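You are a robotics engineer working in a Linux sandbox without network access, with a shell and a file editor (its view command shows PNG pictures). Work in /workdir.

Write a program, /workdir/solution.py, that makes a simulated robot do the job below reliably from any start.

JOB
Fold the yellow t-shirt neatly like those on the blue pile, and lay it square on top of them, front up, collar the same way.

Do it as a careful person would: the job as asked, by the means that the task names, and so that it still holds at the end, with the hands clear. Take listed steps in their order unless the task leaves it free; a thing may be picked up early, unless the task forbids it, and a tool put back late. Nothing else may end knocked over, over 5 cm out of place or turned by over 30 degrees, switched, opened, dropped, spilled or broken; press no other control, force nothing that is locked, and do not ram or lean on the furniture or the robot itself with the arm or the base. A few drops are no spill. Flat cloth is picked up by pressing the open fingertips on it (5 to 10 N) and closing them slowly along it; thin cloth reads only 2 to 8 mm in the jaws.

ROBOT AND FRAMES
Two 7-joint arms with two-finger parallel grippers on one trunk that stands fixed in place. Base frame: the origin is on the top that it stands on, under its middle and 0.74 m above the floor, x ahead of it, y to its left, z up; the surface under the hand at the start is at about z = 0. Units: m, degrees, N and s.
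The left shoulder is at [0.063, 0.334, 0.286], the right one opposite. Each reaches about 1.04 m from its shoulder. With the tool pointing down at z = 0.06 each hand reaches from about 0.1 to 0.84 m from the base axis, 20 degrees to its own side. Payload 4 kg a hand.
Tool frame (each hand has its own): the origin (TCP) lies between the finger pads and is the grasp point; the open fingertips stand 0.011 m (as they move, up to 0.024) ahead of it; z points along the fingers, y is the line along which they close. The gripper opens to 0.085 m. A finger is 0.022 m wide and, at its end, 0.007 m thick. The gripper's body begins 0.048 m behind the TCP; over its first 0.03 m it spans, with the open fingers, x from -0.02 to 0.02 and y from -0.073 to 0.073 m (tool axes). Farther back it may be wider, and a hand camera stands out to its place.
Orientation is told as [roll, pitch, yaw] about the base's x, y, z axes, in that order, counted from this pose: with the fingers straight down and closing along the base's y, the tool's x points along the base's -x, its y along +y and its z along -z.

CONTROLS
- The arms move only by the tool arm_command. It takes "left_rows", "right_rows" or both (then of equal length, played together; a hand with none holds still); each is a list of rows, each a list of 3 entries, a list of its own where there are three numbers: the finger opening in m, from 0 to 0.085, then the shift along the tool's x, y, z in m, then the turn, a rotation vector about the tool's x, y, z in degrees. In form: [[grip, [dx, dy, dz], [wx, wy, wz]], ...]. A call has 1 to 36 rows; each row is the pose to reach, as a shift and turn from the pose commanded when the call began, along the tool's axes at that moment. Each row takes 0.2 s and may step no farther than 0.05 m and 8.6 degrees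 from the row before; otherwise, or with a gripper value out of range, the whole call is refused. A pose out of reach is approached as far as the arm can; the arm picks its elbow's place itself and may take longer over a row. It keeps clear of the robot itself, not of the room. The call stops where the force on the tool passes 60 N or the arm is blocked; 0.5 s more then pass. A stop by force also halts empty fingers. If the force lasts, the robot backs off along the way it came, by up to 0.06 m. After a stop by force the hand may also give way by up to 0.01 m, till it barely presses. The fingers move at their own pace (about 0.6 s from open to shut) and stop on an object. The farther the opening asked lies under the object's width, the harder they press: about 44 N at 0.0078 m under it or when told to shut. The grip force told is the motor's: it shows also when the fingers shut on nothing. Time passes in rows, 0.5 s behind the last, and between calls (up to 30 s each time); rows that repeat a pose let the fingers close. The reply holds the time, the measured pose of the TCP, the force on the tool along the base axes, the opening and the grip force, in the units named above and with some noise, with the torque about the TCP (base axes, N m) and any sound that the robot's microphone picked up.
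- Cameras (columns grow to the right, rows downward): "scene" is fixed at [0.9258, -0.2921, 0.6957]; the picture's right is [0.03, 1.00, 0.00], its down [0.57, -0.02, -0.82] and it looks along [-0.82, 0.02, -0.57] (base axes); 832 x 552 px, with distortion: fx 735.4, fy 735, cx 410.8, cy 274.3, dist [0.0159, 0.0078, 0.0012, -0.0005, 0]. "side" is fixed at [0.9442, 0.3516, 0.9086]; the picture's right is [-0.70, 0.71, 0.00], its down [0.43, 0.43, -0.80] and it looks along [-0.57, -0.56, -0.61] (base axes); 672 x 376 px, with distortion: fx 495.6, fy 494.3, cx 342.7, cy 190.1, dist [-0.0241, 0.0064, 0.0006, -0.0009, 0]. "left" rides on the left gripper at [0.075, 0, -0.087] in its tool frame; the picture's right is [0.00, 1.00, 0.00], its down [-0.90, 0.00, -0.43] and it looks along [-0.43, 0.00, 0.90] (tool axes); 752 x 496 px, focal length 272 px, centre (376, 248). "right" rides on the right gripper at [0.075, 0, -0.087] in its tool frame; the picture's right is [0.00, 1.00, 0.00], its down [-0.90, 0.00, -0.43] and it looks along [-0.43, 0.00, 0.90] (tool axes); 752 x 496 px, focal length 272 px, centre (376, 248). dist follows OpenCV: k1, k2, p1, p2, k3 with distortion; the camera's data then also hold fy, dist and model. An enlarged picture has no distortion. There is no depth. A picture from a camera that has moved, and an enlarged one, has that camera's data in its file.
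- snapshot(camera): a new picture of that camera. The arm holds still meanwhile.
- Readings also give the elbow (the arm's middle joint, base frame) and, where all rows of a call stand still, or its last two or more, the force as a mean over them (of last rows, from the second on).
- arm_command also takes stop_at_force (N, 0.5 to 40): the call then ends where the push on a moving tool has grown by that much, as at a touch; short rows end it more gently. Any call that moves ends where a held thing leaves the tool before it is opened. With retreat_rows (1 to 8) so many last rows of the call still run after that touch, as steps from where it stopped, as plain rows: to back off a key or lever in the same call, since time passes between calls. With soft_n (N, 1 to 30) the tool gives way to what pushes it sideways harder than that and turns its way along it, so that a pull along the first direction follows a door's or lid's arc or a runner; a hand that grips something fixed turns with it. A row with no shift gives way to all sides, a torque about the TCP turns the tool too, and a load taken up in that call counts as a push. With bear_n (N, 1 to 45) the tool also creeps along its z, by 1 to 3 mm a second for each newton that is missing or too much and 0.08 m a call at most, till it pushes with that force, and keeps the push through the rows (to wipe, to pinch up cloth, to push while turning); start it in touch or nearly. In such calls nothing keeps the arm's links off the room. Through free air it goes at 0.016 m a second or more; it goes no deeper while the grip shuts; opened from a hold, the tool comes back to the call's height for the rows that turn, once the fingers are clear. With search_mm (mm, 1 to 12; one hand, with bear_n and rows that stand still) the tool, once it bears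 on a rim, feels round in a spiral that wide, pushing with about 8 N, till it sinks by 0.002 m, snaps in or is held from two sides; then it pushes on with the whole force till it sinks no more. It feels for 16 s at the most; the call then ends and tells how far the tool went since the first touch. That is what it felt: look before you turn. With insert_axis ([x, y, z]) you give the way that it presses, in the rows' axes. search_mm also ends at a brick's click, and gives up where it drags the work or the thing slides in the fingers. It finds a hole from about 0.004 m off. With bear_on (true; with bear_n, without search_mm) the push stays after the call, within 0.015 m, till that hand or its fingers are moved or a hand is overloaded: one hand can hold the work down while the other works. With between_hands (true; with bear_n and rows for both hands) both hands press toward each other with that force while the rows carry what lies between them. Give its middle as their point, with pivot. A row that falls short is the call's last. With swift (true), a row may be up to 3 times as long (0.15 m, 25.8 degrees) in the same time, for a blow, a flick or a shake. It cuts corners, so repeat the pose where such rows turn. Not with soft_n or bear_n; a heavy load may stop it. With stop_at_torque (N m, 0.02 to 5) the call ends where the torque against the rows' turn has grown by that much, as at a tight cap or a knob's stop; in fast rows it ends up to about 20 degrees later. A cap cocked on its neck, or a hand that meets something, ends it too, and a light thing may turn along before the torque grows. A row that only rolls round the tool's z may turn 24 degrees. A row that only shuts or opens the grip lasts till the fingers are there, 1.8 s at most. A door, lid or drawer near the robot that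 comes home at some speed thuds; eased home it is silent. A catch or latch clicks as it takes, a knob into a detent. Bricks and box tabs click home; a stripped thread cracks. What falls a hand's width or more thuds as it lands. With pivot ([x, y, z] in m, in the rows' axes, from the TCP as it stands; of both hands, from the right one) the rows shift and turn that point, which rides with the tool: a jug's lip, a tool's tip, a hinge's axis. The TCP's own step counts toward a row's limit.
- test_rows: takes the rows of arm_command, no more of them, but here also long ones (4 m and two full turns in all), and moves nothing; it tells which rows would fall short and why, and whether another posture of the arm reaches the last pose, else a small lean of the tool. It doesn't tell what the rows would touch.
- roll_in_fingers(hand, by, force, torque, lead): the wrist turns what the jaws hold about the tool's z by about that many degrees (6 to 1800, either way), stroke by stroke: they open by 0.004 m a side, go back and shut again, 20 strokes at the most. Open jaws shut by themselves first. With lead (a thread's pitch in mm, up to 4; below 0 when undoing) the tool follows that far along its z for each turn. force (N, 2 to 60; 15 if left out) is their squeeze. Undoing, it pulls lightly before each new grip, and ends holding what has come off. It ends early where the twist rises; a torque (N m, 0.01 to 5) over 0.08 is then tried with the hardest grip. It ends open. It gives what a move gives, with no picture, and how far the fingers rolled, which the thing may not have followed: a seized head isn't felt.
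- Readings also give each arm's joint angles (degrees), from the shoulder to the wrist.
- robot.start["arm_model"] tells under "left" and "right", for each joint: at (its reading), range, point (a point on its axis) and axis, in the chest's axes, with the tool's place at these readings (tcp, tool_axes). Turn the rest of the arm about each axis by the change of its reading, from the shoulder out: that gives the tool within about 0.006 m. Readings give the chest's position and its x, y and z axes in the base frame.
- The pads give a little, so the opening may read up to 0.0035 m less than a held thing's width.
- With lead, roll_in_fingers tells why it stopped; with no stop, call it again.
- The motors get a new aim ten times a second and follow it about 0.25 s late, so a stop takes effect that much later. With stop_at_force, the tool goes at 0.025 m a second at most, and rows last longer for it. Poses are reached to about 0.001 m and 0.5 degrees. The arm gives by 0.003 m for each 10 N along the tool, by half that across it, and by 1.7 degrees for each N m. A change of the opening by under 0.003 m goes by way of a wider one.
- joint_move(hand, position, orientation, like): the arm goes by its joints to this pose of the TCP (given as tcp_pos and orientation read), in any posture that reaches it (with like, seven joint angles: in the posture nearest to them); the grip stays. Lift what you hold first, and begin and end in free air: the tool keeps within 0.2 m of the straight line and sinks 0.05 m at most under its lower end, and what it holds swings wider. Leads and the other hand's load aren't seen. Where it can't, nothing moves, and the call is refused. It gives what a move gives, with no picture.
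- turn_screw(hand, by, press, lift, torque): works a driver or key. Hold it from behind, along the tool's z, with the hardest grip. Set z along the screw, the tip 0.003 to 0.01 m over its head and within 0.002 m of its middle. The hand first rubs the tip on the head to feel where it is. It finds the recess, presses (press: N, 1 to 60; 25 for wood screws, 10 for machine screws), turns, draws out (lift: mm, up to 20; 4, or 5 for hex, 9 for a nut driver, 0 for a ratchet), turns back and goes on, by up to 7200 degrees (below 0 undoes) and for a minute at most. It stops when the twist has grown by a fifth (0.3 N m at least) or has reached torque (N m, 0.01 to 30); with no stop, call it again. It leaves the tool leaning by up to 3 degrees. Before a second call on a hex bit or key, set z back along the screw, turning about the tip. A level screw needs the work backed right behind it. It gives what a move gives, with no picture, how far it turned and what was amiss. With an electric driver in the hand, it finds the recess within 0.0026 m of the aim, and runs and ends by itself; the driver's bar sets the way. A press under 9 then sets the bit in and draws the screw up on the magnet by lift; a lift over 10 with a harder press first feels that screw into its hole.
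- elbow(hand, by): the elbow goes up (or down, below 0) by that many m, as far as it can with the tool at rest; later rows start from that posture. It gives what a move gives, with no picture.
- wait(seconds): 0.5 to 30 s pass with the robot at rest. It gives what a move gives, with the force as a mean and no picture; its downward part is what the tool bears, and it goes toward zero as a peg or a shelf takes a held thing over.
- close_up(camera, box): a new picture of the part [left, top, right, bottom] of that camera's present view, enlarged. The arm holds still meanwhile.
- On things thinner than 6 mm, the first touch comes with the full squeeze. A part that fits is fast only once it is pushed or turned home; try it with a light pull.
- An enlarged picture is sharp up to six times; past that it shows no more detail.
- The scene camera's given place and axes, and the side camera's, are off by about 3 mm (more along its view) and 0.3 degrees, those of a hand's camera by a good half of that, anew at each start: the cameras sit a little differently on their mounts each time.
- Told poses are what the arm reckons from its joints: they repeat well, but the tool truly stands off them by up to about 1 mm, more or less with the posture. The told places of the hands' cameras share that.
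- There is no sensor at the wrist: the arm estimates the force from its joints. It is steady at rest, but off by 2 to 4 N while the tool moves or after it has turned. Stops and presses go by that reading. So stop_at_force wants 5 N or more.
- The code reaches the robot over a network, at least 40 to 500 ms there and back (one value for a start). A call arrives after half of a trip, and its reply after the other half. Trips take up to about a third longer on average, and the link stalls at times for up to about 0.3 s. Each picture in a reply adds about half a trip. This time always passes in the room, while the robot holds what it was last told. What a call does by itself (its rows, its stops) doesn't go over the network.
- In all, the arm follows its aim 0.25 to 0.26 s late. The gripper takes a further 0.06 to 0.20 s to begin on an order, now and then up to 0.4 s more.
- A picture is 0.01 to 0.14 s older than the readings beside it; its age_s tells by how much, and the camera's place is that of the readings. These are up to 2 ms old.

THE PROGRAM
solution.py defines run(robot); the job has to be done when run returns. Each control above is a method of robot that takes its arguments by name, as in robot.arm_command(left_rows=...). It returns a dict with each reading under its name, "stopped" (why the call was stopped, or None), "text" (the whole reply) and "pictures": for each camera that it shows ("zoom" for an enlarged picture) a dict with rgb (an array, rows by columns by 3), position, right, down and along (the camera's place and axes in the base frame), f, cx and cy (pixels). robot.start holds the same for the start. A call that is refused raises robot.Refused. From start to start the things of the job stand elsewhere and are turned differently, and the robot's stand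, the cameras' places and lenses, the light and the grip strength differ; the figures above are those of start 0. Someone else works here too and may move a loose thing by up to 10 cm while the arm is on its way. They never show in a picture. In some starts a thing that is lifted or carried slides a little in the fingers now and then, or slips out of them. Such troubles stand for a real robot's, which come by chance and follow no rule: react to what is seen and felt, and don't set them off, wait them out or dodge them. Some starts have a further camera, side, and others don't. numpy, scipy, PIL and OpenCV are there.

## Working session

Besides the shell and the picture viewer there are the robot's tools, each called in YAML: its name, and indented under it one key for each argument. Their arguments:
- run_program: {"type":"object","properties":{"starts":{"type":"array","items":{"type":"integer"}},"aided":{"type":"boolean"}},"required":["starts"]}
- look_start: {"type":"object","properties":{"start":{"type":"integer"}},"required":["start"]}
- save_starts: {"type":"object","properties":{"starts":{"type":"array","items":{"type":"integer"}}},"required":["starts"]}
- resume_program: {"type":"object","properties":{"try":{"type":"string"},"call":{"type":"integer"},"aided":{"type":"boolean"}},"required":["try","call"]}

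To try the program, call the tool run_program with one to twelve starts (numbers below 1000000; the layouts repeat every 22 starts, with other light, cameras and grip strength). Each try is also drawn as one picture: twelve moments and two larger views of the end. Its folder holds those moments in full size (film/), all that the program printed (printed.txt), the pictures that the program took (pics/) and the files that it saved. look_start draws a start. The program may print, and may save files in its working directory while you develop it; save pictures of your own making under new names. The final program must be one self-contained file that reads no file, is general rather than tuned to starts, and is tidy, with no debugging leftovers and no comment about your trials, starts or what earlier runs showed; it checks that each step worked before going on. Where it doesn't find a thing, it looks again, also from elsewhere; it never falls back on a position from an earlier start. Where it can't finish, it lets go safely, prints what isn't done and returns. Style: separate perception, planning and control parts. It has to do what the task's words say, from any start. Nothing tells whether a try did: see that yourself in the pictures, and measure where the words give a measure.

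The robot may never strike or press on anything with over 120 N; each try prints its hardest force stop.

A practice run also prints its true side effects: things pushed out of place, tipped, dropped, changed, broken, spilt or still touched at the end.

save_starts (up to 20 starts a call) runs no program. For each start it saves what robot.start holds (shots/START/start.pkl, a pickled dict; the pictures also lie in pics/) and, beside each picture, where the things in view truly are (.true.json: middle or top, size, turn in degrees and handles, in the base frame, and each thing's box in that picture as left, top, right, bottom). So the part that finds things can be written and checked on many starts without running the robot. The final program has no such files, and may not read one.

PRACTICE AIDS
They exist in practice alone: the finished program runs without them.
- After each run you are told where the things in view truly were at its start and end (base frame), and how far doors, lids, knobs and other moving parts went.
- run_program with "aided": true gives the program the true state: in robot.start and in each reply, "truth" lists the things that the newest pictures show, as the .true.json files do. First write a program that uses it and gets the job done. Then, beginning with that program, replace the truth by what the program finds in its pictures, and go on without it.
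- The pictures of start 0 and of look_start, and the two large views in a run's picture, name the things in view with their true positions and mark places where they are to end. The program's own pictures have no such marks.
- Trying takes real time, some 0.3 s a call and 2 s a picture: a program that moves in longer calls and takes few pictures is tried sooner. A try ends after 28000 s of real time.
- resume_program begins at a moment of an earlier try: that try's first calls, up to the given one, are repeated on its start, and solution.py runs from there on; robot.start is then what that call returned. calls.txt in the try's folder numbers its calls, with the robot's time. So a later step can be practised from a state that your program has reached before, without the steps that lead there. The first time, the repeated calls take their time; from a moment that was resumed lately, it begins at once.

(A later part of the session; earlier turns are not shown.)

```bash
cd /workdir && cat src/b_see.py
```

```text
# ---------------------------------------------------------------------------
# Perception: pictures and the map of the table
# ---------------------------------------------------------------------------

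CELL = 0.002
MAP_ORIGIN = np.array([-0.06, -1.0])
MAP_SHAPE = (440, 850)
CLOTH_LEVEL = 0.004
OPEN_FINGERS = np.array([[0, 496], [0, 440], [90, 365], [165, 355], [245, 274], [507, 274], [587, 355],
                         [662, 365], [752, 440], [752, 496]])
SHUT_FINGERS = np.array([[60, 496], [290, 345], [333, 335], [345, 262], [407, 262], [419, 335], [462, 345], [692, 496]])


def project(picture, points):
    """Pixels of base-frame points in a hand camera's picture."""
    offset = points - picture["position"]
    depth = np.maximum(offset @ picture["along"], 1e-3)
    return np.stack([picture["f"] * (offset @ picture["right"]) / depth + picture["cx"] - 0.5,
                     picture["f"] * (offset @ picture["down"]) / depth + picture["cy"] - 0.5], -1)


def unproject(picture, pixels, z):
    """Where the rays of these pixels meet the level z."""
    slopes = (pixels + 0.5 - [picture["cx"], picture["cy"]]) / picture["f"]
    rays = slopes @ np.array([picture["right"], picture["down"]]) + picture["along"]
    eye = np.asarray(picture["position"])
    return eye[:2] + rays[:, :2] * ((z - eye[2]) / np.minimum(rays[:, 2:], -1e-3))


def map_points(z):
    rows, columns = np.indices(MAP_SHAPE, np.float32)
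    return np.dstack([MAP_ORIGIN[0] + CELL * rows, MAP_ORIGIN[1] + CELL * columns, np.full(MAP_SHAPE, z)])


def clear_of_fingers(picture):
    fingers = SHUT_FINGERS if picture.get("shut") else OPEN_FINGERS
    return cv2.fillPoly(np.ones(picture["rgb"].shape[:2], np.uint8), [fingers], 0)


def balanced(picture):
    """The picture's colours relative to the pale table and floor."""
    rgb = cv2.GaussianBlur(np.float32(picture["rgb"]), (0, 0), 0.7) + 4
    sample = rgb[::4, ::4].reshape(-1, 3)
    pale = sample[(sample.min(1) > 0.62 * sample.max(1)) & (sample.min(1) > 70)]
    return rgb / (np.median(pale, axis=0) if len(pale) > 100 else 180)


def yellowness(rgb):
    return (rgb[..., 0] - rgb[..., 2]) / (rgb[..., 0] + 0.1)


def blueness(rgb):
    return (rgb[..., 2] - np.maximum(rgb[..., 0], rgb[..., 1])) / (rgb[..., 2] + 0.03)


def largest_patch(mask):
    """The largest connected part of a mask with its holes filled, and that part's border."""
    mask = cv2.morphologyEx(np.uint8(mask), cv2.MORPH_OPEN, np.ones((3, 3), np.uint8))
    borders = cv2.findContours(mask, cv2.RETR_EXTERNAL, cv2.CHAIN_APPROX_NONE)[0]
    if not borders:
        return mask > 0, np.zeros((0, 2), int)
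    border = max(borders, key=cv2.contourArea)
    return cv2.drawContours(np.zeros_like(mask), [border], 0, 1, -1) > 0, border[:, 0]


class TopView:
    """A hand camera's picture redrawn as a map of one level: rows run along x, columns along y."""

    def __init__(self, picture, level=CLOTH_LEVEL):
        self.level = level
        pixels = np.float32(project(picture, map_points(level)))
        self.seen = cv2.remap(clear_of_fingers(picture), pixels, None, cv2.INTER_NEAREST) > 0
        self.rgb = cv2.remap(np.float32(balanced(picture)), pixels, None, cv2.INTER_LINEAR,
                             borderMode=cv2.BORDER_REPLICATE)
        self.yellow = self.seen & (yellowness(self.rgb) > 0.33)
        self.red = self.yellow & (self.rgb[..., 1] < 0.5 * self.rgb[..., 0])


def sample(image, points):
    """Values of a map at base-frame points."""
    cells = (np.asarray(points) - MAP_ORIGIN) / CELL
    return ndimage.map_coordinates(image, np.moveaxis(cells, -1, 0), output=np.float32, order=1)


def patch_points(origin, way_a, span_a, way_b, span_b, pitch=0.004):
    a, b = np.meshgrid(np.arange(*span_a, pitch), np.arange(*span_b, pitch), indexing="ij")
    return origin + a[..., None] * way_a + b[..., None] * way_b


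def find_table_edge(picture):
    """The x of the table's front edge: the nearest long break in its plain top. None if there is none."""
    view = TopView(picture, 0.0)
    plain = view.seen & (view.rgb.min(2) > 0.45) & (np.abs(yellowness(view.rgb)) < 0.2)
    plain = ndimage.binary_erosion(ndimage.binary_closing(plain, iterations=3), iterations=6)
    smooth = cv2.blur(np.log(view.rgb), (25, 2))
    change = np.abs(np.roll(smooth, -2, 0) - np.roll(smooth, 1, 0)).max(2)
    width = plain.sum(1)
    share = ((change > 0.022) & plain).sum(1) / np.maximum(width, 120)
    strength = (np.minimum(change, 0.2) * plain).sum(1) / np.maximum(width, 120)
    x = MAP_ORIGIN[0] + CELL * np.arange(MAP_SHAPE[0])
    rows = np.flatnonzero((share > 0.35) & (x > 0.3))
    if not len(rows):
        return None
    return x[rows[0] + np.argmax(strength[rows[0]:rows[0] + 4])]


# ---------------------------------------------------------------------------
# Perception: the shirt
# ---------------------------------------------------------------------------

@dataclass
class Side:
    """One side of the shirt lying flat: its hem corner and the ways to the collar and off the cloth."""
    corner: np.ndarray
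    up: np.ndarray
    out: np.ndarray

    def point(self, across, up):
        return self.corner + (across - HALF_BODY) * self.out + up * self.up

    def coordinates(self, points):
        return (points - self.corner) @ self.out + HALF_BODY, (points - self.corner) @ self.up


@dataclass
class Cuff:
    """The end of a sleeve: its outer corner, the way along it from there, and the way off the cloth."""
    tip: np.ndarray
    along: np.ndarray
    out: np.ndarray
    score: float


class Cloth:
    """The shirt's silhouette in a top view. Its outline runs anticlockwise, a point for each cell."""

    def __init__(self, view, table_edge):
        self.view = view
        on_table = MAP_ORIGIN[0] + CELL * np.arange(MAP_SHAPE[0]) < table_edge + 0.06
        self.mask, border = largest_patch(view.yellow & on_table[:, None])
        self.area = self.mask.sum() * CELL ** 2
        self.found = self.area > 0.004
        if not self.found:
            return
        self.centre = MAP_ORIGIN + CELL * np.argwhere(self.mask).mean(0)
        self.whole = (ndimage.binary_dilation(self.mask, iterations=2) & ~view.seen).sum() < 15
        self.motif = MAP_ORIGIN + CELL * np.argwhere(view.red & self.mask)
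        self.front_shows = len(self.motif) * CELL ** 2 > 3e-4
        points = MAP_ORIGIN + CELL * ndimage.gaussian_filter1d(border[:, ::-1] * 1.0, 1.0, axis=0, mode="wrap")
        if cv2.contourArea(np.float32(points), True) < 0:
            points = points[::-1]
        run = np.r_[0, np.cumsum(norm(np.diff(points, axis=0), axis=1))]
        self.outline = np.column_stack([np.interp(np.arange(0, run[-1], CELL), run, part) for part in points.T])

    def stretch(self, index, start, end):
        """The outline from start to end, both counted in m from the point with this index."""
        steps = np.arange(round(start / CELL), round(end / CELL), 1 if end > start else -1)
        return self.outline[(index + steps) % len(self.outline)]

    def bends(self, leg):
        """How sharply the outline turns at each point, in degrees; corners count up, notches down."""
        count = round(leg / CELL)
        before = self.outline - np.roll(self.outline, count, 0)
        after = np.roll(self.outline, -count, 0) - self.outline
        return nearest_turn(heading(after.T) - heading(before.T), 0)

    def corners(self, leg, least):
        bends = self.bends(leg)
        peaks = bends == ndimage.maximum_filter1d(bends, 2 * round(leg / CELL) + 1, mode="wrap")
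        in_view = sample(ndimage.minimum_filter(self.view.seen, 9), self.outline) > 0.5
        return np.flatnonzero(peaks & (bends > least) & in_view)

    def cover(self, origin, way_a, span_a, way_b, span_b):
        """The share of a rectangle that the cloth covers."""
        return sample(self.mask, patch_points(origin, way_a, span_a, way_b, span_b)).mean()

    def rim(self, start, way):
        """Where the cloth ends on the way from a point inside it."""
        points = start + np.arange(0, 0.5, 0.001)[:, None] * way
        return points[np.argmax(sample(self.mask, points) < 0.5)]

    def unmoved_at(self, point, view):
        """Whether a newer view shows the cloth round this point where it was."""
        points = patch_points(point, unit(0), (-0.05, 0.05), unit(90), (-0.05, 0.05))
        both = np.minimum(sample(self.view.seen, points), sample(view.seen, points)) > 0.5
        changed = np.abs(sample(self.view.yellow, points) - sample(view.yellow, points)) > 0.5
        log("    changed", float((changed & both).sum() / max(both.sum(), 1)), "seen", float(both.mean()))  # dev
        return (changed & both).sum() <= 0.2 * both.sum()


def stitch_contrast(cloth, start, end, out):
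    """How clearly a dark line of stitches runs just inside this edge of the cloth."""
    points = patch_points(start, -out, (0.002, 0.028), direction(end - start), (0.012, norm(end - start) - 0.012), 0.001)
    shade = np.log(sample(cloth.view.rgb[..., 0], points))
    dips = np.minimum(shade[:-8], shade[8:]) - shade[4:-4]
    return np.median(ndimage.maximum_filter1d(ndimage.uniform_filter1d(dips, 12, axis=1), 3, axis=0), axis=1).max()


def find_cuffs(cloth):
    """Sleeve ends on the outline, the clearest first: short hemmed edges between two corners."""
    corners, bends = cloth.corners(0.016, 45), cloth.bends(0.016)
    cuffs = []
    for first, second in zip(corners, np.roll(corners, -1)):
        a, b = cloth.outline[first], cloth.outline[second]
        run = (second - first) % len(cloth.outline) * CELL
        if not 0.7 * CUFF < norm(b - a) < 1.25 * CUFF or run > 1.2 * norm(b - a):
            continue
        _, way, scatter = fit_line(cloth.stretch(first, 0.008, run - 0.008))
        out = -normal(way)
        score = (min(stitch_contrast(cloth, a, b, out), 0.1) / 0.1 - scatter / 0.005
                 - abs(norm(b - a) - CUFF) / 0.05 - max(0, 75 - min(bends[first], bends[second])) / 40)
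        # A sleeve's upper edge is longer than its lower one, so the tip is the corner farther from a notch.
        notches = np.flatnonzero(bends < -30)
        before = ((first - notches) % len(bends)).min(initial=len(bends))
        after = ((notches - second) % len(bends)).min(initial=len(bends))
        cuffs.append(Cuff(a, way, out, score) if before + 0.02 / CELL > after else Cuff(b, -way, out, score))
    return sorted(cuffs, key=lambda cuff: -cuff.score)


def find_far_cuff(cloth, held):
    """The far sleeve's end of a shirt that has been drawn out by its other sleeve, with its collar to the left.

    A sleeve that has rolled up shows no cuff; it is then taken for the far end's corner on the collar's side.
    """
    pull = direction(cloth.centre - held)
    far = (cloth.outline @ pull).max() - 0.07
    end = cloth.outline[cloth.outline @ pull > far]
    corner = end[np.argmax(end @ (pull + 0.8 * normal(pull)))]
    for cuff in find_cuffs(cloth):
        likely = norm(cuff.tip - corner) < 0.03 and cuff.out @ pull > 0.4
        if cuff.tip @ pull > far - 0.03 and cuff.score > (-0.7 if likely else 0.1):
            return cuff
    return Cuff(corner + 0.006 * normal(pull), -normal(pull), pull, -np.inf)


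def find_hem(cloth, out):
    """The two corners of a hem that lies straight and faces about this way, anticlockwise, or None."""
    corners = cloth.corners(0.04, 55)
    for first, second in zip(corners, np.roll(corners, -1)):
        run = (second - first) % len(cloth.outline) * CELL
        if abs(run - 2 * HALF_BODY) > 0.07:
            continue
        _, way, scatter = fit_line(cloth.stretch(first, 0.015, run - 0.015))
        if scatter < 0.012 and -normal(way) @ out > 0.6:
            return [Side(sharp_corner(cloth, first), normal(way), -way), Side(sharp_corner(cloth, second), normal(way), way)]
    return None


def sharp_corner(cloth, index):
    """Where the two edges that meet near this point of the outline would cross."""
    before, after = fit_line(cloth.stretch(index, -0.012, -0.06)), fit_line(cloth.stretch(index, 0.012, 0.06))
    return crossing(*before[:2], *after[:2]) if abs(before[1] @ after[1]) < 0.7 else cloth.outline[index]


def find_side(cloth, up):
    """The side that runs from a hem corner about this way with the cloth to its left, or None."""
    sides = []
    for index in cloth.corners(0.03, 55):
        hem_point, hem_way, _ = fit_line(cloth.stretch(index, -0.012, -0.045))
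        point, way, scatter = fit_line(cloth.stretch(index, 0.02, 0.13))
        if scatter < 0.004 and way @ up > 0.85 and abs(way @ hem_way) < 0.5:
            sides.append(Side(crossing(point, way, hem_point, hem_way), way, -normal(way)))
    return min(sides, key=lambda side: side.corner @ up, default=None)


def true_to_collar(cloth, side):
    """The side turned so that it fits the collar's point, and how much of its length is lost in creases."""
    across, up = side.coordinates(cloth.outline)
    point = cloth.outline[np.argmax(np.where(np.abs(across - COLLAR_POINT[0] - 0.02) < 0.065, up, -np.inf))]
    seen, flat = point - side.corner, side.point(*COLLAR_POINT) - side.corner
    way = unit(heading(side.up) + heading(seen) - heading(flat))
    return Side(side.corner, way, -normal(way)), norm(flat) - norm(seen)


def find_sleeve(cloth, side):
    """The end of the sleeve on this side, or None if the sleeve does not lie spread out."""
    across, up = side.coordinates(cloth.outline)
    tip = cloth.outline[np.argmax(np.where((up > 0.2) & (up < 0.42), across + 0.2 * up, -np.inf))]
    if side.coordinates(tip)[0] < HALF_BODY + 0.04:
        return None
    for cuff in find_cuffs(cloth):
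        if norm(cuff.tip - tip) < 0.03:
            return cuff
    return Cuff(tip, direction(-side.out - 1.7 * side.up), direction(1.7 * side.out - side.up), -np.inf)


# ---------------------------------------------------------------------------
# Perception: folded shirts
# ---------------------------------------------------------------------------

FACE_DROP, RIM_DROP = 0.007, 0.014  # How far a folded shirt's chest and its rounded rim lie under its top.
COLLAR_RISE = 0.012
SIZE_TOLERANCE, STICK_OUT = 0.025, 0.015


@dataclass
class Box:
    """A folded shirt or a pile of them; up points to the collar."""
    centre: np.ndarray
    up: np.ndarray
    length: float
    width: float
    height: float = 0.0

    def point(self, up, left):
        return self.centre + up * self.up + left * normal(self.up)

    def corners(self):
        return np.array([self.point(a * self.length / 2, b * self.width / 2)
                         for a, b in ((1, 1), (1, -1), (-1, -1), (-1, 1))])

    def beyond(self, points):
        """How far the points reach past the upper, lower, left and right edge."""
        ways = np.array([self.up, -self.up, normal(self.up), -normal(self.up)])
        return ((points - self.centre) @ ways.T).max(0) - np.repeat([self.length, self.width], 2) / 2


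def pile_border(picture):
    """The pixels round the blue pile, or None unless all of it shows."""
    inner = ndimage.binary_erosion(clear_of_fingers(picture), iterations=2)
    blue = ndimage.binary_erosion(blueness(balanced(picture)) > 0.17)
    best, best_area = None, 0.02
    for border in cv2.findContours(np.uint8(ndimage.binary_dilation(blue, iterations=3)),
                                   cv2.RETR_EXTERNAL, cv2.CHAIN_APPROX_NONE)[0]:
        pixels = border[:, 0]
        ground = np.float32(unproject(picture, pixels, 0.0))
        area = cv2.contourArea(ground)
        if (best_area < area < 0.15 and area > 0.75 * np.prod(cv2.minAreaRect(ground)[1])
                and inner[pixels[:, 1], pixels[:, 0]].all()):
            best, best_area = pixels, area
    return best


def bounding_box(points, up):
    """The rectangle round the points whose up is nearest to the given way."""
    angle = cv2.minAreaRect(np.float32(points * 1000))[2]
    up = unit(nearest_turn(angle, heading(up), 90))
    axes = np.array([up, normal(up)])
    low, high = (points @ axes.T).min(0), (points @ axes.T).max(0)
    return Box((low + high) / 2 @ axes, up, *(high - low))


def fitted_box(cloth, up):
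    """The rectangle that the cloth's edges follow, leaving out what sticks out."""
    box = bounding_box(cloth.outline, up)
    shares = np.linspace(-0.4, 0.4, 17)
    for _ in range(2):
        left = normal(box.up)
        sides = [np.array([cloth.rim(box.point(share * box.length, 0), way) for share in shares]) for way in (left, -left)]
        ends = [np.array([cloth.rim(box.point(0, share * box.width), way) for share in shares]) for way in (box.up, -box.up)]
        up = direction(fit_line(sides[0])[1] + fit_line(sides[1])[1])
        top, bottom = np.median(ends @ up, axis=1)
        high, low = np.median(sides @ normal(up), axis=1)
        box = Box((top + bottom) / 2 * up + (high + low) / 2 * normal(up), up, top - bottom, high - low)
    return box


def collar_notch(points, box):
    """How far the outline falls back between the collar's two points at the box's upper end."""
    up, left = (points - box.centre) @ box.up, (points - box.centre) @ normal(box.up)

    def reach(low, high):
        return up[(left > low) & (left < high)].max(initial=0.0)

    return (reach(0.03, 0.075) + reach(-0.075, -0.03)) / 2 - reach(-0.012, 0.012)


def find_pile(picture, height):
    """The top of the pile in a picture taken from about above it, or None."""
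    border = pile_border(picture)
    if border is None:
        return None
    points = unproject(picture, border, height - RIM_DROP)
    box = max((bounding_box(points, unit(angle)) for angle in (0, 90, 180, 270)),
              key=lambda option: (option.length > option.width, collar_notch(points, option)))
    return replace(box, height=height)


def surface_level(pictures, centre):
    """The level at which the weave round this point looks alike in two pictures from different places."""
    patch = patch_points(centre, unit(0), (-0.07, 0.07), unit(90), (-0.06, 0.06), 0.001)
    shades = [np.log(np.float32(picture["rgb"]).sum(2) + 10) for picture in pictures]

    def likeness(level):
        points = np.dstack([patch, np.full(patch.shape[:2], level)])
        views = [cv2.remap(shade, np.float32(project(picture, points)), None, cv2.INTER_LINEAR)
                 for shade, picture in zip(shades, pictures)]
        weaves = [(cv2.GaussianBlur(view, (0, 0), 1.2) - cv2.GaussianBlur(view, (0, 0), 4)).ravel() for view in views]
        return np.corrcoef(*weaves)[0, 1]

    return max(np.arange(0.01, 0.12, 0.001), key=likeness)


def track_pile(picture, pile):
    """Where a mostly hidden pile is now: it has gone as far as its blue shows outside its former place."""
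    view = TopView(picture, pile.height - RIM_DROP)
    blue = ndimage.binary_opening(view.seen & (blueness(view.rgb) > 0.17), iterations=3)
    points = MAP_ORIGIN + CELL * np.argwhere(blue)
    points = points[norm(points - pile.centre, axis=1) < 0.26]
    if not len(points):
        return pile
    beyond = pile.beyond(points)
    log("track", beyond)  # dev
    up, down, left, right = beyond * (beyond > 0.022)
    return replace(pile, centre=pile.point(up - down, left - right))


def folding_fault(cloth, box, pile, slack=0.0):
    """What keeps the shirt with this box, collar up, from being folded like those on the pile, or None."""
    beyond = box.beyond(cloth.outline)
    if not cloth.front_shows or abs((cloth.motif.mean(0) - box.centre) @ normal(box.up)) > SIZE_TOLERANCE + slack:
        return "its front does not show in the middle"
    if max(abs(box.length + beyond[0] - pile.length), abs(box.width - pile.width)) > SIZE_TOLERANCE + slack:
        return "it is not the size of the others"
    if (beyond - [COLLAR_RISE, 0, 0, 0]).max() > STICK_OUT + slack:
        return "a part of it sticks out"
    return None
```

```bash
cd /workdir && cat src/c_kin.py src/e_arms.py; diff dev/src_014/d_plan.py src/d_plan.py; diff dev/src_014/f_job.py src/f_job.py
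```

```text
# ---------------------------------------------------------------------------
# Planning: poses and reach
# ---------------------------------------------------------------------------

SHUT, AJAR, OPEN = 0.0, 0.04, 0.085
FINGERTIP = 0.024
FINGERS_DOWN = np.diag([-1.0, 1.0, -1.0])
UPRIGHT = (0.0, 0.0)


def tilt(lean):
    return Rotation.from_rotvec([lean[1], -lean[0], 0.0], degrees=True).as_matrix()


@dataclass
class Pose:
    """A pose of a tool. Its camera looks towards the yaw and its jaws close across that.

    The lean is a vector in degrees: the way that the fingers point off the vertical.
    """
    position: np.ndarray
    yaw: float
    grip: float = SHUT
    lean: np.ndarray = UPRIGHT

    def __post_init__(self):
        self.position, self.lean = np.array(self.position, float), np.array(self.lean, float)

    @property
    def axes(self):
        return tilt(self.lean) @ Rotation.from_euler("z", self.yaw, degrees=True).as_matrix() @ FINGERS_DOWN

    @property
    def fingertips(self):
        return self.position + FINGERTIP * self.axes[:, 2]

    def with_fingertips_at(self, point):
        return self.shifted(point - self.fingertips)

    def shifted(self, shift):
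        return replace(self, position=self.position + shift)

    def towards(self, other, share):
        return Pose(*(a + share * (b - a) for a, b in zip(vars(self).values(), vars(other).values())))


def hand_clearance(poses):
    """The gap between the two hands, each taken as balls round its fingers, body, camera and wrist."""
    balls = np.array([[0, 0, 0, 0.02], [0, -0.045, -0.07, 0.022], [0, 0.045, -0.07, 0.022], [0.075, 0, -0.095, 0.025],
                      [0.055, 0, -0.2, 0.03], *([0, 0, z, 0.042] for z in np.arange(-0.1, -0.33, -0.03))])
    left, right = (pose.position + balls[:, :3] @ pose.axes.T for pose in poses)
    return (norm(left[:, None] - right, axis=2) - balls[:, 3:] - balls[:, 3]).min()


class Chain:
    """The kinematics of one arm."""

    def __init__(self, model, chest):
        self.rest = np.array(model["at"], float)
        self.ranges = np.array(model["range"], float)
        self.points = np.array(model["point"]) + chest
        self.axes = np.array([direction(np.array(axis, float)) for axis in model["axis"]])
        self.tcp = np.array(model["tcp"]) + chest
        self.tool = Rotation.from_matrix(np.array(model["tool_axes"]).T).as_matrix()
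        self.shoulder = np.r_[self.points[0, :2], self.points[1, 2]]
        self.upper_arm = norm(self.points[3] - self.points[1])
        self.forearm = norm(self.points[5] - self.points[3])
        self.hand = norm(self.tcp - self.points[5])

    def forward(self, joints):
        """The tool's position and axes, and each joint's place and axis."""
        turns = Rotation.from_rotvec(self.axes * np.radians(joints - self.rest)[:, None]).as_matrix()
        rotation, shift = np.eye(3), np.zeros(3)
        points, axes = [], []
        for turn, point, axis in zip(turns, self.points, self.axes):
            points.append(rotation @ point + shift)
            axes.append(rotation @ axis)
            shift = shift + rotation @ (point - turn @ point)
            rotation = rotation @ turn
        return rotation @ self.tcp + shift, rotation @ self.tool, np.array(points), np.array(axes)

    def bearing(self, pose):
        """The heading from the shoulder to the wrist."""
        return heading(pose.position - self.hand * pose.axes[:, 2] - self.shoulder)

    def posture(self, pose):
        """Joint angles for the pose with the elbow up."""
        goal = pose.axes
        seeds = [np.array([self.bearing(pose) * self.axes[0, 2], 25, 0, 95, 0, 60, roll]) for roll in range(-150, 151, 60)]
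        joints = min(seeds, key=lambda seed: angle_between(self.forward(seed)[1], goal))
        for _ in range(40):
            position, tool, points, axes = self.forward(joints)
            error = np.r_[pose.position - position, 0.3 * Rotation.from_matrix(goal @ tool.T).as_rotvec()]
            if norm(error) < 3e-4:
                break
            jacobian = np.vstack([np.cross(axes, position - points).T, 0.3 * axes.T])
            jacobian[:, 2] = 0
            step = np.degrees(jacobian.T @ np.linalg.solve(jacobian @ jacobian.T + 1e-4 * np.eye(6), error))
            joints = np.clip(joints + step * 20 / max(np.abs(step).max(), 20), *self.ranges.T)
        self.residual = norm(error)  # dev
        return joints

    def at_ease(self, position, leans):
        """Which of these leans leave the elbow and the wrist well inside their ranges."""
        size = np.radians(norm(leans, axis=1))
        fingers = np.c_[np.radians(leans) * np.sinc(size / np.pi)[:, None], -np.cos(size)]
        wrist = position - self.hand * fingers - self.shoulder
        reach, radius = norm(wrist, axis=1), norm(wrist[:, :2], axis=1)
        cosine = (reach ** 2 + self.forearm ** 2 - self.upper_arm ** 2) / (2 * reach * self.forearm)
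        slope = np.arctan2(wrist[:, 2], radius) - np.arccos(np.clip(cosine, -1, 1))
        forearm = np.c_[wrist[:, :2] * (np.cos(slope) / radius)[:, None], np.sin(slope)]
        return ((reach > 0.258) & (radius > 0.2) & (reach < self.upper_arm + self.forearm - 0.02)
                & ((forearm * fingers).sum(1) > np.cos(np.radians(108))))

    def leaned(self, pose, level_jaws=False):
        """The pose leaning just as much more as the arm needs to reach it, or None."""
        offset = (pose.position - self.shoulder)[:2]
        way = direction(offset) * (1 if norm(offset) > 0.4 or pose.position[2] > 0.45 else -1)
        if level_jaws:
            way = unit(pose.yaw) * np.sign(unit(pose.yaw) @ way)
        leans = pose.lean + np.arange(0, 60, 0.5)[:, None] * way
        reached = self.at_ease(pose.position, leans)
        return replace(pose, lean=leans[np.argmax(reached)]) if reached.any() else None


# ---------------------------------------------------------------------------
# Control: the arms
# ---------------------------------------------------------------------------

class Setback(Exception):
    """A step did not work out."""


class Arms:
    """Moves the tools through poses and keeps track of where they are."""

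    ROW_SHIFT, ROW_TURN, ROWS_PER_CALL = 0.048, 8.4, 36

    def __init__(self, robot):
        self.robot = robot
        self.readings = robot.start
        chest = np.array(robot.start["chest position"])
        self.chains = {hand: Chain(robot.start["arm_model"][hand], chest) for hand in HANDS}
        self.poses = {hand: self.measured(hand, min(self.gap(hand), OPEN)) for hand in HANDS}

    def gap(self, hand):
        return self.readings[f"{hand}_finger_gap"]

    def holds(self, hand):
        return self.poses[hand].grip == SHUT and self.gap(hand) > 0.0002

    def measured(self, hand, grip):
        axes = Rotation.from_euler("xyz", self.readings[f"{hand}_orientation"], degrees=True).as_matrix() @ FINGERS_DOWN
        lean = unit(heading(axes[:, 2])) * np.degrees(np.arctan2(norm(axes[:2, 2]), -axes[2, 2]))
        pose = Pose(self.readings[f"{hand}_tcp_pos"], heading(-(tilt(lean).T @ axes)[:, 0]), grip, lean)
        chain, joints = self.chains[hand], self.readings[f"{hand}_joint angles"]
        return replace(pose, yaw=nearest_turn(pose.yaw, chain.bearing(pose) + 180 + joints[6] * chain.axes[0, 2]))

    def reachable(self, hand, pose):
        return self.chains[hand].leaned(pose) or pose

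    def picture(self, hand):
        reply = self.robot.snapshot(camera=hand)
        log("PIC", STAGE[0], hand)  # dev
        for t in reply.get("truth", []):  # dev
            if "yellow" in t["name"]: log("    truth", {k: v for k, v in t.items() if k not in ("name", "box")})  # dev
        return {**reply["pictures"][hand], "shut": hand in HANDS and self.poses[hand].grip == SHUT}

    def path(self, start, goal, step):
        """For each hand the poses, one a row, that lead from its start to its goal."""
        count = max(1, *(int(np.ceil(max(norm(goal[hand].position - start[hand].position) / step,
                                         abs(goal[hand].yaw - start[hand].yaw) / self.ROW_TURN))) for hand in start))
        while count < 150:
            path = {hand: [self.reachable(hand, start[hand].towards(goal[hand], row / count))
                           for row in range(1, count)] + [goal[hand]] for hand in start}
            if all(angle_between(a.axes, b.axes) <= self.ROW_TURN
                   for hand in start for a, b in zip([start[hand]] + path[hand], path[hand])):
                return path
            count += 1 + count // 8
        raise Setback("the arms cannot follow the way")

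    def move(self, *legs, step=ROW_SHIFT):
        """Passes through the legs, each a pose for one hand or both."""
        start = {hand: self.poses[hand] for hand in HANDS if any(hand in leg for leg in legs)}
        paths = {hand: [] for hand in start}
        for leg in legs:
            goal = {hand: self.reachable(hand, leg[hand]) if hand in leg else start[hand] for hand in start}
            for hand, poses in self.path(start, goal, step).items():
                paths[hand] += poses
            start = goal
        count = max(map(len, paths.values()))
        gaps = [hand_clearance(pair) for pair in zip(*(paths.get(hand, [self.poses[hand]] * count) for hand in HANDS))]
        if min(gaps) < 0.04: log("    clearance", min(gaps))  # dev
        if min(gaps) < min(0.004, hand_clearance(self.poses.values()) - 0.002):
            raise Setback("the hands would meet")
        for first in range(0, count, self.ROWS_PER_CALL):
            self.play({hand: poses[first:first + self.ROWS_PER_CALL] for hand, poses in paths.items()})

    def rows(self, hand, poses):
        origin, back = self.poses[hand].position, self.poses[hand].axes.T
        return [[float(np.clip(pose.grip, SHUT, OPEN)), (back @ (pose.position - origin)).tolist(),
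                 Rotation.from_matrix(back @ pose.axes).as_rotvec(degrees=True).tolist()] for pose in poses]

    def play(self, paths):
        try:
            self.readings = self.robot.arm_command(**{f"{hand}_rows": self.rows(hand, paths[hand]) for hand in paths})
        except self.robot.Refused as refusal:
            raise Setback(f"a move was refused ({refusal})") from refusal
        goals = {hand: poses[-1] for hand, poses in paths.items()}
        self.poses.update(goals); self.report("rows %d" % max(map(len, paths.values())))  # dev
        reached = {hand: self.measured(hand, goal.grip) for hand, goal in goals.items()}
        short = any(norm(reached[hand].position - goal.position) > 0.02 for hand, goal in goals.items())
        if self.readings["stopped"] or short or "out of reach" in self.readings["text"]:
            self.poses.update(reached)
            raise Setback(f"a move ended early ({self.readings['stopped'] or 'out of reach'})")
        self.poses.update(goals)

    def raise_elbows(self):
        """The elbows sag sideways over many moves; this brings them up again."""
        for hand in HANDS:
            if abs(self.readings[f"{hand}_joint angles"][2]) > 35:
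                with suppress(self.robot.Refused):
                    self.readings = self.robot.elbow(hand=hand, by=0.15)
                    self.report("elbow " + hand)  # dev

    def swing(self, hand, pose):
        """Brings an empty hand to the pose by way of its joints, with the elbow up."""
        pose = replace(self.reachable(hand, pose), grip=self.poses[hand].grip)
        orientation = Rotation.from_matrix(pose.axes @ FINGERS_DOWN).as_euler("xyz", degrees=True)
        try:
            self.readings = self.robot.joint_move(hand=hand, position=pose.position.tolist(),
                                                  orientation=orientation.tolist(),
                                                  like=self.chains[hand].posture(pose).tolist())
        except self.robot.Refused:
            log("swing refused", traceback.format_exc()[-300:])  # dev
            self.move({hand: pose})
        else:
            self.poses[hand] = self.measured(hand, pose.grip) if self.readings["stopped"] else pose
            self.report("swing")  # dev

    def report(self, tag):  # dev
        r = self.readings  # dev
        who = "/".join(f.name for f in traceback.extract_stack()[:-1] if f.filename == __file__ and f.name not in ("run", "play", "move"))  # dev
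        log(f"[{who} {tag}] t={r['clock']:.1f} wall={time.time() - T0:.0f}" + (f" STOP={r['stopped']}" if r["stopped"] else ""))  # dev
        for h in HANDS:  # dev
            log("   ", h[0], np.array(r[h + "_tcp_pos"]), "yaw %.0f" % self.poses[h].yaw, np.round(self.poses[h].lean), "F", r[h + "_ft_force"], "gap", r[h + "_finger_gap"], r[h + "_grasp_force"], "q", np.round(r[h + "_joint angles"]).astype(int), "err %.4f" % norm(self.poses[h].position - r[h + "_tcp_pos"]))  # dev
        extra = [l for l in r["text"].split("\n") if l and not l.startswith(("left_", "right_", "chest", "clock")) and "joints allow" not in l]  # dev
        if extra: log("    NOTE", extra)  # dev
13c13
< SPRING_BACK = 0.016  # The side folds open by this much while the folded shirt is carried.
---
> SPRING_BACK = 0.008  # The side folds flatten out by this much when the shirt is folded in half.
43c43
<             (0.01, self.opening), (0.004, self.opening), (-0.0025, self.opening), (0.0, SHUT), (0.0, SHUT))]
---
>             (0.01, self.opening), (0.004, self.opening), (-0.0025, self.opening), *[(0.0, SHUT)] * 5)]
70c70
<         if 0.14 < point[0] < edge - 0.005:
---
>         if 0.14 < point[0] < edge - 0.005 and norm(point - chain.shoulder[:2]) > 0.16:
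174,204c174,191
<         """Hands that hold the shirt from these poses bring all of it over the table and lower it."""
<         def leg(shift, z):
<             return {hand: replace(pose, position=at(pose.position[:2] + shift, z)) for hand, pose in poses.items()}
< 
<         x, y, z = np.max([pose.position for pose in poses.values()], axis=0)
<         shift = np.minimum([self.edge - 0.15 - x, self.end - 0.06 - y], 0)
<         if z < 0.07 or not shift.any():
<             return [leg(0, min(z, 0.09))]
<         return [leg(0, 0.42), leg(shift, 0.38), leg(shift, 0.09)]
< 
< 
< class EndHold:
<     """Both hands side by side at the box's upper end, each pinching all layers of a folded shirt near a corner."""
< 
<     def __init__(self, box, cloth, inset, opening):
<         self.box = box
<         self.offsets = {LEFT: max(box.width / 2 - 0.025, 0.066), RIGHT: -max(box.width / 2 - 0.025, 0.066)}
<         self.pinches = {}
<         for hand, left in self.offsets.items():
<             end = cloth.rim(box.point(box.length / 2 - 0.025, left), box.up)
<             self.pinches[hand] = Pinch(end - inset * box.up, heading(box.up), nearest_turn(heading(box.up) + 90, 180),
<                                        self.lean(hand, box.up, 10), box.height + 0.0015, opening)
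<         self.middle = np.mean([pinch.point for pinch in self.pinches.values()], axis=0)
< 
<     def lean(self, hand, up, backwards):
<         """The hands lean apart to make room for each other."""
<         return -9 * np.sign(self.offsets[hand]) * normal(up) - backwards * up
< 
<     def leg(self, middle, z, turn=0.0, backwards=10.0):
<         """The hands with the point between their fingertips here, turned about it since they took hold."""
<         up = unit(heading(self.box.up) + turn)
---
>         """Hands that hold the shirt from these poses lift it and lower it where it can be reached again."""
>         shift = self.middle - np.mean([pose.position[:2] for pose in poses.values()], axis=0)
>         return [{hand: replace(pose, position=at(pose.position[:2] + move, z)) for hand, pose in poses.items()}
>                 for move, z in ((0, 0.42), (shift + (0.02, 0.15), 0.42), (shift + (0.02, 0.05), 0.09))]
> 
> 
> class Hold:
>     """Both hands side by side on a box, each pinching all its layers."""
> 
>     def __init__(self, box, pinches):
>         self.box, self.pinches = box, pinches
>         self.middle = np.mean([pinch.point for pinch in pinches.values()], axis=0)
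>         self.length = (self.middle - box.centre) @ box.up + box.length / 2
> 
>     def leg(self, middle, z, turn=0.0, flip=0.0):
>         """The hands with the point between them here, the cloth turned about the vertical and flipped end over end."""
>         spin = Rotation.from_euler("z", turn, degrees=True)
>         roll = Rotation.from_rotvec(-flip * at(normal(self.box.up), 0), degrees=True)
207,211c194,195
<             tips = at(middle + self.offsets[hand] * normal(up) + (pinch.point - self.middle) @ self.box.up * up, z)
<             lean = self.lean(hand, up, backwards)
<             if hand == LEFT:
<                 lean = lean + (0, np.interp(tips[1], (-0.3, -0.05), (-38, 0)) * min(z / 0.02, 1))
<             poses[hand] = Pose(tips, pinch.yaw + turn, SHUT, lean).with_fingertips_at(tips)
---
>             tips = at(middle, z) + (spin * roll).apply(at(pinch.point - self.middle, 0))
>             poses[hand] = Pose(tips, pinch.yaw + turn, SHUT, spin.apply(at(pinch.lean, 0))[:2]).with_fingertips_at(tips)
214a199,208
> def shoulder_hold(strip, cloth):
>     """A hold over the upper end of the strip. The hands lean apart to make room for each other."""
>     pinches = {}
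>     for hand, outwards in ((LEFT, normal(strip.up)), (RIGHT, -normal(strip.up))):
>         end = cloth.rim(strip.point(strip.length / 2 - 0.04, 0) + max(strip.width / 2 - 0.016, 0.066) * outwards, strip.up)
>         pinches[hand] = Pinch(end - 0.018 * strip.up, heading(strip.up), nearest_turn(heading(strip.up) + 90, 180),
>                               -9 * outwards - 10 * strip.up, 0.0, 0.05)
>     return Hold(strip, pinches)
> 
> 
218,220c212,213
<     flap = length - 0.048
<     hem_part = (hold.middle - strip.point(-strip.length / 2, 0)) @ strip.up - 0.02 - FOLD_LOOP - flap
<     fold = strip.point(hem_part - strip.length / 2, 0)
---
>     flap = length - 0.043
>     fold = hold.middle - (flap + FOLD_LOOP) * strip.up
222,225c215,222
<     arc = ((0, 0.18), (-0.4, 0.168), (-0.7, 0.13), (-0.92, 0.075), (-1, 0.03))
<     if VARIANT[0]: arc = ((0, 0.165), (-0.35, 0.14), (-0.7, 0.09), (-0.92, 0.05), (-1, 0.03))  # dev
<     return [hold.leg(hold.middle + 0.01 * strip.up, 0.07), hold.leg(fold + (flap - 0.085) * strip.up, 0.18),
<             *(hold.leg(fold + share * flap * strip.up, z, 0, 0) for share, z in arc)]
---
>     legs = [hold.leg(hold.middle + 0.01 * strip.up, 0.07, flip=30), hold.leg(fold + (flap - 0.085) * strip.up, 0.18, flip=60)]
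>     for share, z, flip in ((0, 0.165, 90), (-0.35, 0.14, 115), (-0.7, 0.09, 145), (-0.92, 0.05, 170), (-1, 0.03, 180)):
>         legs.append(hold.leg(fold + share * flap * strip.up, z, flip=flip))
>     for leg in legs[2:]:
>         # The hands straighten up, but the left one keeps its wrist out from under the right arm.
>         for hand, lean in ((LEFT, np.interp(leg[LEFT].fingertips[1], (-0.33, -0.12), (-30, 0))), (RIGHT, 0)):
>             leg[hand] = replace(leg[hand], lean=(leg[hand].lean[0], lean)).with_fingertips_at(leg[hand].fingertips)
>     return legs
228,230c225,233
< def hanging_height(hold, pile):
<     """The height from which the folded shirt hangs just down to the top of the pile."""
<     return pile.height + hold.box.length - 0.012
---
> def flank_hold(box, cloth):
>     """A hold over both sides of a folded shirt where its hem ends under the chest, so that no fold can open."""
>     pinches = {}
>     from_fold = min(box.length - 0.045, LENGTH - box.length - 0.03)
>     for hand, outwards, forwards in ((LEFT, -normal(box.up), 22), (RIGHT, normal(box.up), -5)):
>         rim = cloth.rim(box.point(from_fold - box.length / 2, 0), outwards)
>         pinches[hand] = Pinch(rim - 0.008 * outwards, heading(outwards), nearest_turn(heading(box.up), 240),
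>                               forwards * box.up - 6 * outwards, box.height + 0.0015)
>     return Hold(box, pinches)
234,239c237,242
<     """The folded shirt is lifted by its fold and turned, to hang behind the pile's collar end."""
<     turn = nearest_turn(heading(-pile.up) - heading(hold.box.up), 0)
<     behind = pile.point(pile.length / 2 + 0.03, 0)
<     return [hold.leg(hold.middle, hold.box.height + 0.1),
<             *(hold.leg(hold.middle + share * (behind - hold.middle), hanging_height(hold, pile) + 0.025, spin * turn)
<               for share, spin in ((0.05, 0.25), (0.3, 0.6), (0.6, 0.9), (1, 1)))]
---
>     """The folded shirt is lifted and turned, to hang beyond the pile's lower end."""
>     turn = nearest_turn(heading(pile.up) - heading(hold.box.up), 0)
>     start, end = hold.middle - 0.06 * hold.box.up, pile.point(0.01 - pile.length / 2, 0)
>     return [hold.leg(hold.middle - 0.02 * hold.box.up, hold.box.height + 0.08), hold.leg(start, hold.box.height + 0.16),
>             *(hold.leg(start + share * (end - start), pile.height + hold.length + 0.015, spin * turn)
>               for share, spin in ((0.1, 0.2), (0.5, 0.7), (1, 1)))]
243,246c246,250
<     """From there it is drawn onto the pile."""
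<     turn = nearest_turn(heading(-pile.up) - heading(hold.box.up), 0)
<     return [hold.leg(pile.point(pile.length / 2 + 0.03, 0), hanging_height(hold, pile) - 0.035, turn),
<             hold.leg(pile.point(0.022 - (pile.length + hold.box.length) / 4, 0), pile.height + 0.012, turn)]
---
>     """From there it is drawn onto the pile, its fold to the folds of the others."""
>     turn = nearest_turn(heading(pile.up) - heading(hold.box.up), 0)
>     fold = -(pile.length + hold.box.length + COLLAR_RISE) / 4
>     return [hold.leg(pile.point(fold + share * hold.length, 0), pile.height + rise, turn)
>             for share, rise in ((0.15, 0.7 * hold.length), (0.98, 0.3 * hold.length), (1, 0.012))]
112a113,118
>     def smooth_out(self, outwards):
>         """Lets go of an edge and brushes the ridge that the pinch has raised flat, outwards."""
>         opened = {hand: replace(self.arms.poses[hand], grip=0.02) for hand in outwards}
>         self.arms.move(opened, *({hand: pose.shifted(at(reach * outwards[hand], z)) for hand, pose in opened.items()}
>                                  for reach, z in ((0.01, 0.005), (0.022, 0.018), (0.03, 0.11))))
> 
173c179
<         """Lays the shirt on its other face and draws it in until the far sleeve is on the table."""
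---
>         """Lays the shirt on its other face, draws it in until the far sleeve is on the table and folds the near side."""
180c186
<             side, creased = self.far_side(hem_part, collar_part)
---
>             side = self.far_side(hem_part, collar_part)[0]
186,190d191
<         if FAULT == "flip" and self.turns == 1: creased = 1  # dev
<         if hem_part.front_shows or collar_part.front_shows or creased > 0.012:
<             self.carry(*self.place.set_down(self.arms.poses))
<             self.release(HANDS)
<             return self.take_far_side
214a216
>         if FAULT == "flip" and self.turns == 1: right = False  # dev
235c237
<         hold = EndHold(strip, cloth, 0.018, 0.05)
---
>         hold = shoulder_hold(strip, cloth)
239c241
<         self.release(HANDS)
---
>         self.smooth_out(dict.fromkeys(HANDS, -strip.up))
256c258
<         hold = EndHold(replace(box, up=-box.up), cloth, 0.008, 0.04)
---
>         hold = flank_hold(box, cloth)
261c263
<         self.release(HANDS)
---
>         self.smooth_out({LEFT: -normal(self.pile.up), RIGHT: normal(self.pile.up)})
267c269,271
<         cloth = self.look(LEFT, self.pile.centre - (0.06, 0), 0.36, self.pile.height + 0.012)
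---
>         picture = self.view(LEFT, self.pile.centre - (0.06, 0), 0.36)
>         cloth = self.cloth_in(picture, self.pile.height + 0.012)
>         self.pile = track_pile(picture, self.pile)
308c312
<     FAULT = [None, 'flip', 'relay'][int(np.random.default_rng().integers(3))]  # dev
---
>     FAULT = [None, None, None, 'relay'][int(np.random.default_rng().integers(4))]  # dev
310c314
<     VARIANT = (k % 2, [(0.012, 0.055), (0.008, 0.04)][k // 2 % 2], (175, 150)[k // 4 % 2])  # dev
---
>     VARIANT = (0.045, 0.008, 6)  # dev
```

```bash
cd /workdir && ls runs | head -100; cat dev/fin.py; cat dev/sum.py; python3 dev/sum.py 14; python3 dev/sum.py 19; python3 dev/fin.py 14
```

```text
003_start0
004_start0
004_start1
004_start3
004_start5
005_start0
005_start11
005_start12
005_start13
005_start2
005_start20
005_start3
005_start7
006_start0
006_start1
006_start16
006_start17
006_start18
006_start20
006_start21
006_start3
006_start4
006_start6
006_start7
006_start9
007_start17
007_start20
007_start3
008_start22
008_start23
008_start24
008_start25
008_start26
008_start27
008_start28
008_start29
008_start38
008_start39
008_start42
008_start43
010_start44
010_start45
010_start46
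010_start47
010_start48
010_start49
010_start50
010_start51
010_start60
010_start61
010_start62
010_start64
011_start47
011_start52
011_start53
011_start54
011_start55
011_start56
011_start57
011_start58
011_start59
011_start60
011_start63
011_start64
012_start66
012_start67
012_start69
012_start70
012_start72
012_start73
012_start75
012_start77
012_start82
012_start83
012_start84
012_start86
013_start66
013_start67
013_start68
013_start69
013_start70
013_start71
013_start72
013_start73
013_start77
013_start82
013_start83
013_start86
014_start104
014_start105
014_start108
014_start88
014_start89
014_start91
014_start92
014_start93
014_start94
014_start95
014_start98
014_start99
import sys; sys.path.insert(0,'dev')
from st import *
ims=[];lab=[]
for r in runs(int(sys.argv[1])):
    fs=[f for s,c,f in st(r) if s=='check' and c=='left']
    L=open(f'runs/{r}/log.txt').read()
    for f in fs:
        pile=eval(re.findall(r'STATE (.*)',L)[-1])['pile'][0]
        ims.append(ov(f,pile[0]-0.16,pile[0]+0.16,pile[1]-0.16,pile[1]+0.16,res=0.32/380,z=0.055,grid=False)); lab.append(r[9:]+' '+f.split('/')[-1][:5])
mont(ims,5 if len(ims)>12 else 4,380,'dev/m.png',lab)
import sys; sys.path.insert(0,'dev')
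from st import *
num=lambda s:np.array([float(x) for x in re.findall(r'-?\d+\.\d*(?:e-?\d+)?',s)])
mm=lambda v:' '.join('%d'%round(x*1000) for x in np.atleast_1d(v))
for r in runs(int(sys.argv[1])):
    out=[r[9:]]; t=None
    for l in open(f'runs/{r}/log.txt'):
        v=num(l) if not l.startswith('STATE') else 0
        if l.startswith('    truth'): t=eval(l[10:])
        if l.startswith('variant'): out.append(l.split()[-1])
        if l.startswith('Setback') or 'NOTE' in l or 'STOP' in l: out.append('!'+l.strip()[:90])
        if 'half widths' in l: w=num(l.split('half')[1]); out.append('half %s'%mm([w.min(),w.max()]))
        if l.startswith('strip'): out.append('strip '+mm(v[4:6]))
        if l.startswith('bundle'): out.append('bun %s (%s) %.0f°'%(mm(v[4:6]),mm(v[7:]),v[2]*57)+(' z'+mm(t['top_z']) if t else ''))
        if l.startswith('track'): out.append('tr '+mm(v.max()))
        if l.startswith('result'): out.append('RES edges %s; %s (%s) %.0f°'%(mm(v[:4]),mm(v[8:10]),mm(v[11:]),-v[7]*57)+(' z'+mm(t['top_z']-.042) if t else ''))
    print(' | '.join(out))
88 | relay | half 84 95 | strip 421 172 | !Setback in fold_in_half: the shirt slipped out of the fingers. | !Setback in take_hem: the hem does not lie straight.
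89 | None | half 83 90 | strip 419 176 | bun 192 183 (8 2 9 3) 7° z67 | tr 289 | RES edges 0 -5 11 0; 209 189 (11 1 11 2) 3° z34
91 | relay | half 78 91 | strip 414 171 | bun 215 193 (9 0 0 3) 0° z45 | tr 288 | RES edges -10 -4 4 4; 213 194 (6 -1 3 3) -0° z40 | tr 294 | RES edges -10 -8 4 12; 209 197 (5 -1 6 5) 1° z40
92 | relay | half 81 99 | strip 422 173 | bun 216 172 (13 1 20 9) 7° z40 | tr 247 | RES edges 4 -7 19 6; 220 201 (6 1 11 5) 2° z34 | tr 260 | RES edges -2 -4 15 15; 213 203 (12 1 10 9) 1° z33
93 | flip | half 38 147 | half 64 155 | half 87 93 | strip 421 170 | bun 211 172 (13 0 2 4) 6° z38 | tr 340 | RES edges -3 -5 -2 -3; 208 180 (11 0 2 1) 4° z35
94 | None | half 71 83 | strip 418 166 | bun 219 167 (11 1 3 2) -0° z46 | tr 341 | RES edges 3 5 18 -13; 214 180 (13 0 7 7) 6° z37
95 | None | half 91 97 | strip 422 172 | bun 229 175 (10 1 5 1) 4° z37 | tr 342 | RES edges 3 -6 9 16; 218 197 (11 2 9 11) -1° z31
98 | flip | half 46 153 | half 48 151 | half 80 88 | strip 419 172 | bun 213 178 (9 0 0 3) 2° z36 | tr 292 | RES edges 1 -6 13 8; 211 196 (8 0 6 8) 2° z32
99 | relay | half 71 86 | strip 416 168 | bun 215 172 (4 -2 -1 3) -0° z48 | tr 341 | RES edges -4 -7 2 -5; 212 176 (6 0 6 4) 3° z33 | tr 346 | RES edges -6 -5 12 -2; 209 184 (7 5 11 6) 5° z35
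104 | flip | half 46 138 | half 78 161 | half 64 92 | half 54 165
105 | relay | !Setback in take_hem: the shirt is not where it should be. | !NOTE ["right hand out of reach, approached as far as the arm can: row 13 (row 13: the arm  | !Setback in take_sleeve: a move ended early (out of reach). | !NOTE ["right hand out of reach, approached as far as the arm can: row 13 (row 13: the arm  | !Setback in take_sleeve: a move ended early (out of reach). | !NOTE ["right hand out of reach, approached as far as the arm can: row 13 (row 13: the arm  | !Setback in take_sleeve: a move ended early (out of reach). | !NOTE ["right hand out of reach, approached as far as the arm can: row 13 (row 13: the arm  | !Setback in take_sleeve: a move ended early (out of reach). | !NOTE ["right hand out of reach, approached as far as the arm can: row 13 (row 13: the arm  | !Setback in take_sleeve: a move ended early (out of reach).
108 | flip | half 51 144 | half 45 158 | half 89 95 | strip 428 172 | bun 216 180 (8 1 1 2) 6° z40 | tr 301 | RES edges -4 -10 10 22; 206 201 (9 3 10 11) 0° z38 | tr 307 | RES edges -2 -10 22 12; 208 208 (5 1 9 9) 5° z33 | tr 317 | RES edges -8 -8 19 11; 210 209 (2 0 5 6) 1° z35
113 | None | half 82 90 | strip 418 178 | bun 202 181 (10 0 0 3) 4° z56 | RES edges -7 -4 2 -3; 203 186 (18 1 1 2) -2° z35
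114 | None | half 89 97 | strip 420 177 | bun 207 181 (4 4 2 2) 4° z51 | tr -3 | RES edges -18 19 27 56; 204 230 (20 8 19 6) 16° z52 | !Setback in check: its front does not show in the middle. | !Setback in take_sleeve: the hands would meet. | !Setback in take_sleeve: the shirt has moved. | !Setback in take_sleeve: the shirt has moved. | !Setback in take_sleeve: the shirt has moved. | !Setback in take_sleeve: the shirt has moved. | !Setback in take_sleeve: the shirt has moved.
116 | None | half 85 98 | strip 420 181 | ![work/fold_in_half/carry rows 18] t=102.9 wall=866 STOP=stopped in row 3 (right hand): the | !NOTE ['stopped in row 3 (right hand): the held thing left the tool; the commanded pose is  | !Setback in fold_in_half: a move ended early (stopped in row 3 (right hand): the held thing | !NOTE ['left hand out of reach, approached as far as the arm can: row 8 (row 8: the arm wou | !NOTE ['left hand out of reach, approached as far as the arm can: row 2 (row 2: the arm wou | !Setback in take_hem: the hem does not lie straight. | !Setback in take_hem: the hem does not lie straight.
118 | None | half 82 94 | strip 419 179 | bun 207 198 (10 4 -1 1) -0° z48 | tr -3 | tr -3 | RES edges -29 8 30 25; 0 0 (104 102 113 113) -9° z71 | !Setback in check: its front does not show in the middle. | !NOTE ['right hand out of reach, approached as far as the arm can: row 5 (row 5: the arm wo | !Setback in take_sleeve: a move ended early (out of reach). | !NOTE ['right hand out of reach, approached as far as the arm can: row 5 (row 5: the arm wo | !Setback in take_sleeve: a move ended early (out of reach). | !NOTE ['right hand out of reach, approached as far as the arm can: row 6 (row 6: the arm wo | !Setback in take_sleeve: a move ended early (out of reach). | !NOTE ['right hand out of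 reach, approached as far as the arm can: row 5 (row 5: the arm wo | !Setback in take_sleeve: a move ended early (out of reach).
119 | None | !Setback in take_hem: the hem does not lie straight. | !Setback in take_hem: the shirt is not where it should be. | half 93 100 | strip 416 187 | bun 225 193 (13 -1 0 2) 0° z37 | !Setback in pick_up: its front does not show in the middle.
121 | relay | half 85 96 | strip 419 181 | bun 214 186 (11 0 3 3) -2° z35 | RES edges -4 -4 15 -3; 213 192 (8 1 3 3) -3° z33 | RES edges -5 -2 1 9; 213 197 (7 -1 1 3) -0° z33
122 | None | half 90 98 | strip 412 181 | bun 202 187 (5 0 24 3) 4° z66 | tr -7 | tr -4 | RES edges -17 7 26 13; 80 128 (107 27 116 1) -48° z103 | !Setback in check: its front does not show in the middle. | !Setback in take_sleeve: the shirt has moved. | !Setback in take_sleeve: the shirt has moved. | !Setback in take_sleeve: the shirt has moved. | !Setback in take_sleeve: the shirt has moved. | !Setback in take_sleeve: the shirt has moved.
124 | None | half 80 89 | strip 412 180 | bun 190 188 (18 0 0 11) 4° z63 | RES edges -1 9 29 29; 210 222 (17 11 4 3) 17° z56 | !Setback in check: the fingers shut on nothing. | RES edges 4 3 23 34; 209 223 (19 14 6 6) 16° z53 | !Setback in check: the fingers shut on nothing. | RES edges 7 -1 17 40; 211 224 (17 13 11 4) 14° z48 | tr 9 | tr 13 | RES edges -11 -3 36 50; 200 247 (12 14 25 6) 8° z40 | !Setback in check: its front does not show in the middle. | !Setback in take_hem: the hands would meet.
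126 | None | half 89 102 | strip 423 178 | bun 208 182 (5 1 4 3) 4° z41 | RES edges -15 4 4 24; 207 203 (7 3 2 13) 2° z49 | RES edges -13 13 27 19; 214 209 (13 4 18 14) 7° z49 | RES edges -4 7 32 37; 233 229 (8 18 8 7) 20° z51 | !Setback in check: it is not the size of the others. | !Setback in take_sleeve: the shirt has moved. | !Setback in take_sleeve: the fingers shut on nothing. | !Setback in take_sleeve: the hands would meet.
127 | None | half 91 104 | strip 419 176 | bun 217 178 (9 1 2 5) -0° z39 | tr -11 | RES edges -4 -2 -1 -2; 211 184 (10 1 0 2) 0° z40
130 | None | half 97 101 | strip 427 182 | bun 215 184 (8 2 1 4) 0° z47 | RES edges -7 -2 15 0; 210 200 (7 0 5 1) 5° z37
131 | None | half 90 96 | strip 422 190 | bun 215 192 (10 2 24 8) -1° z44 | tr -15 | RES edges -10 15 22 20; 204 214 (8 22 11 7) -1° z47 | RES edges -10 11 43 32; 199 246 (14 23 14 4) -9° z47 | !Setback in check: it is not the size of the others. | !Setback in take_sleeve: the shirt has moved. | !Setback in take_sleeve: the shirt has moved.
```

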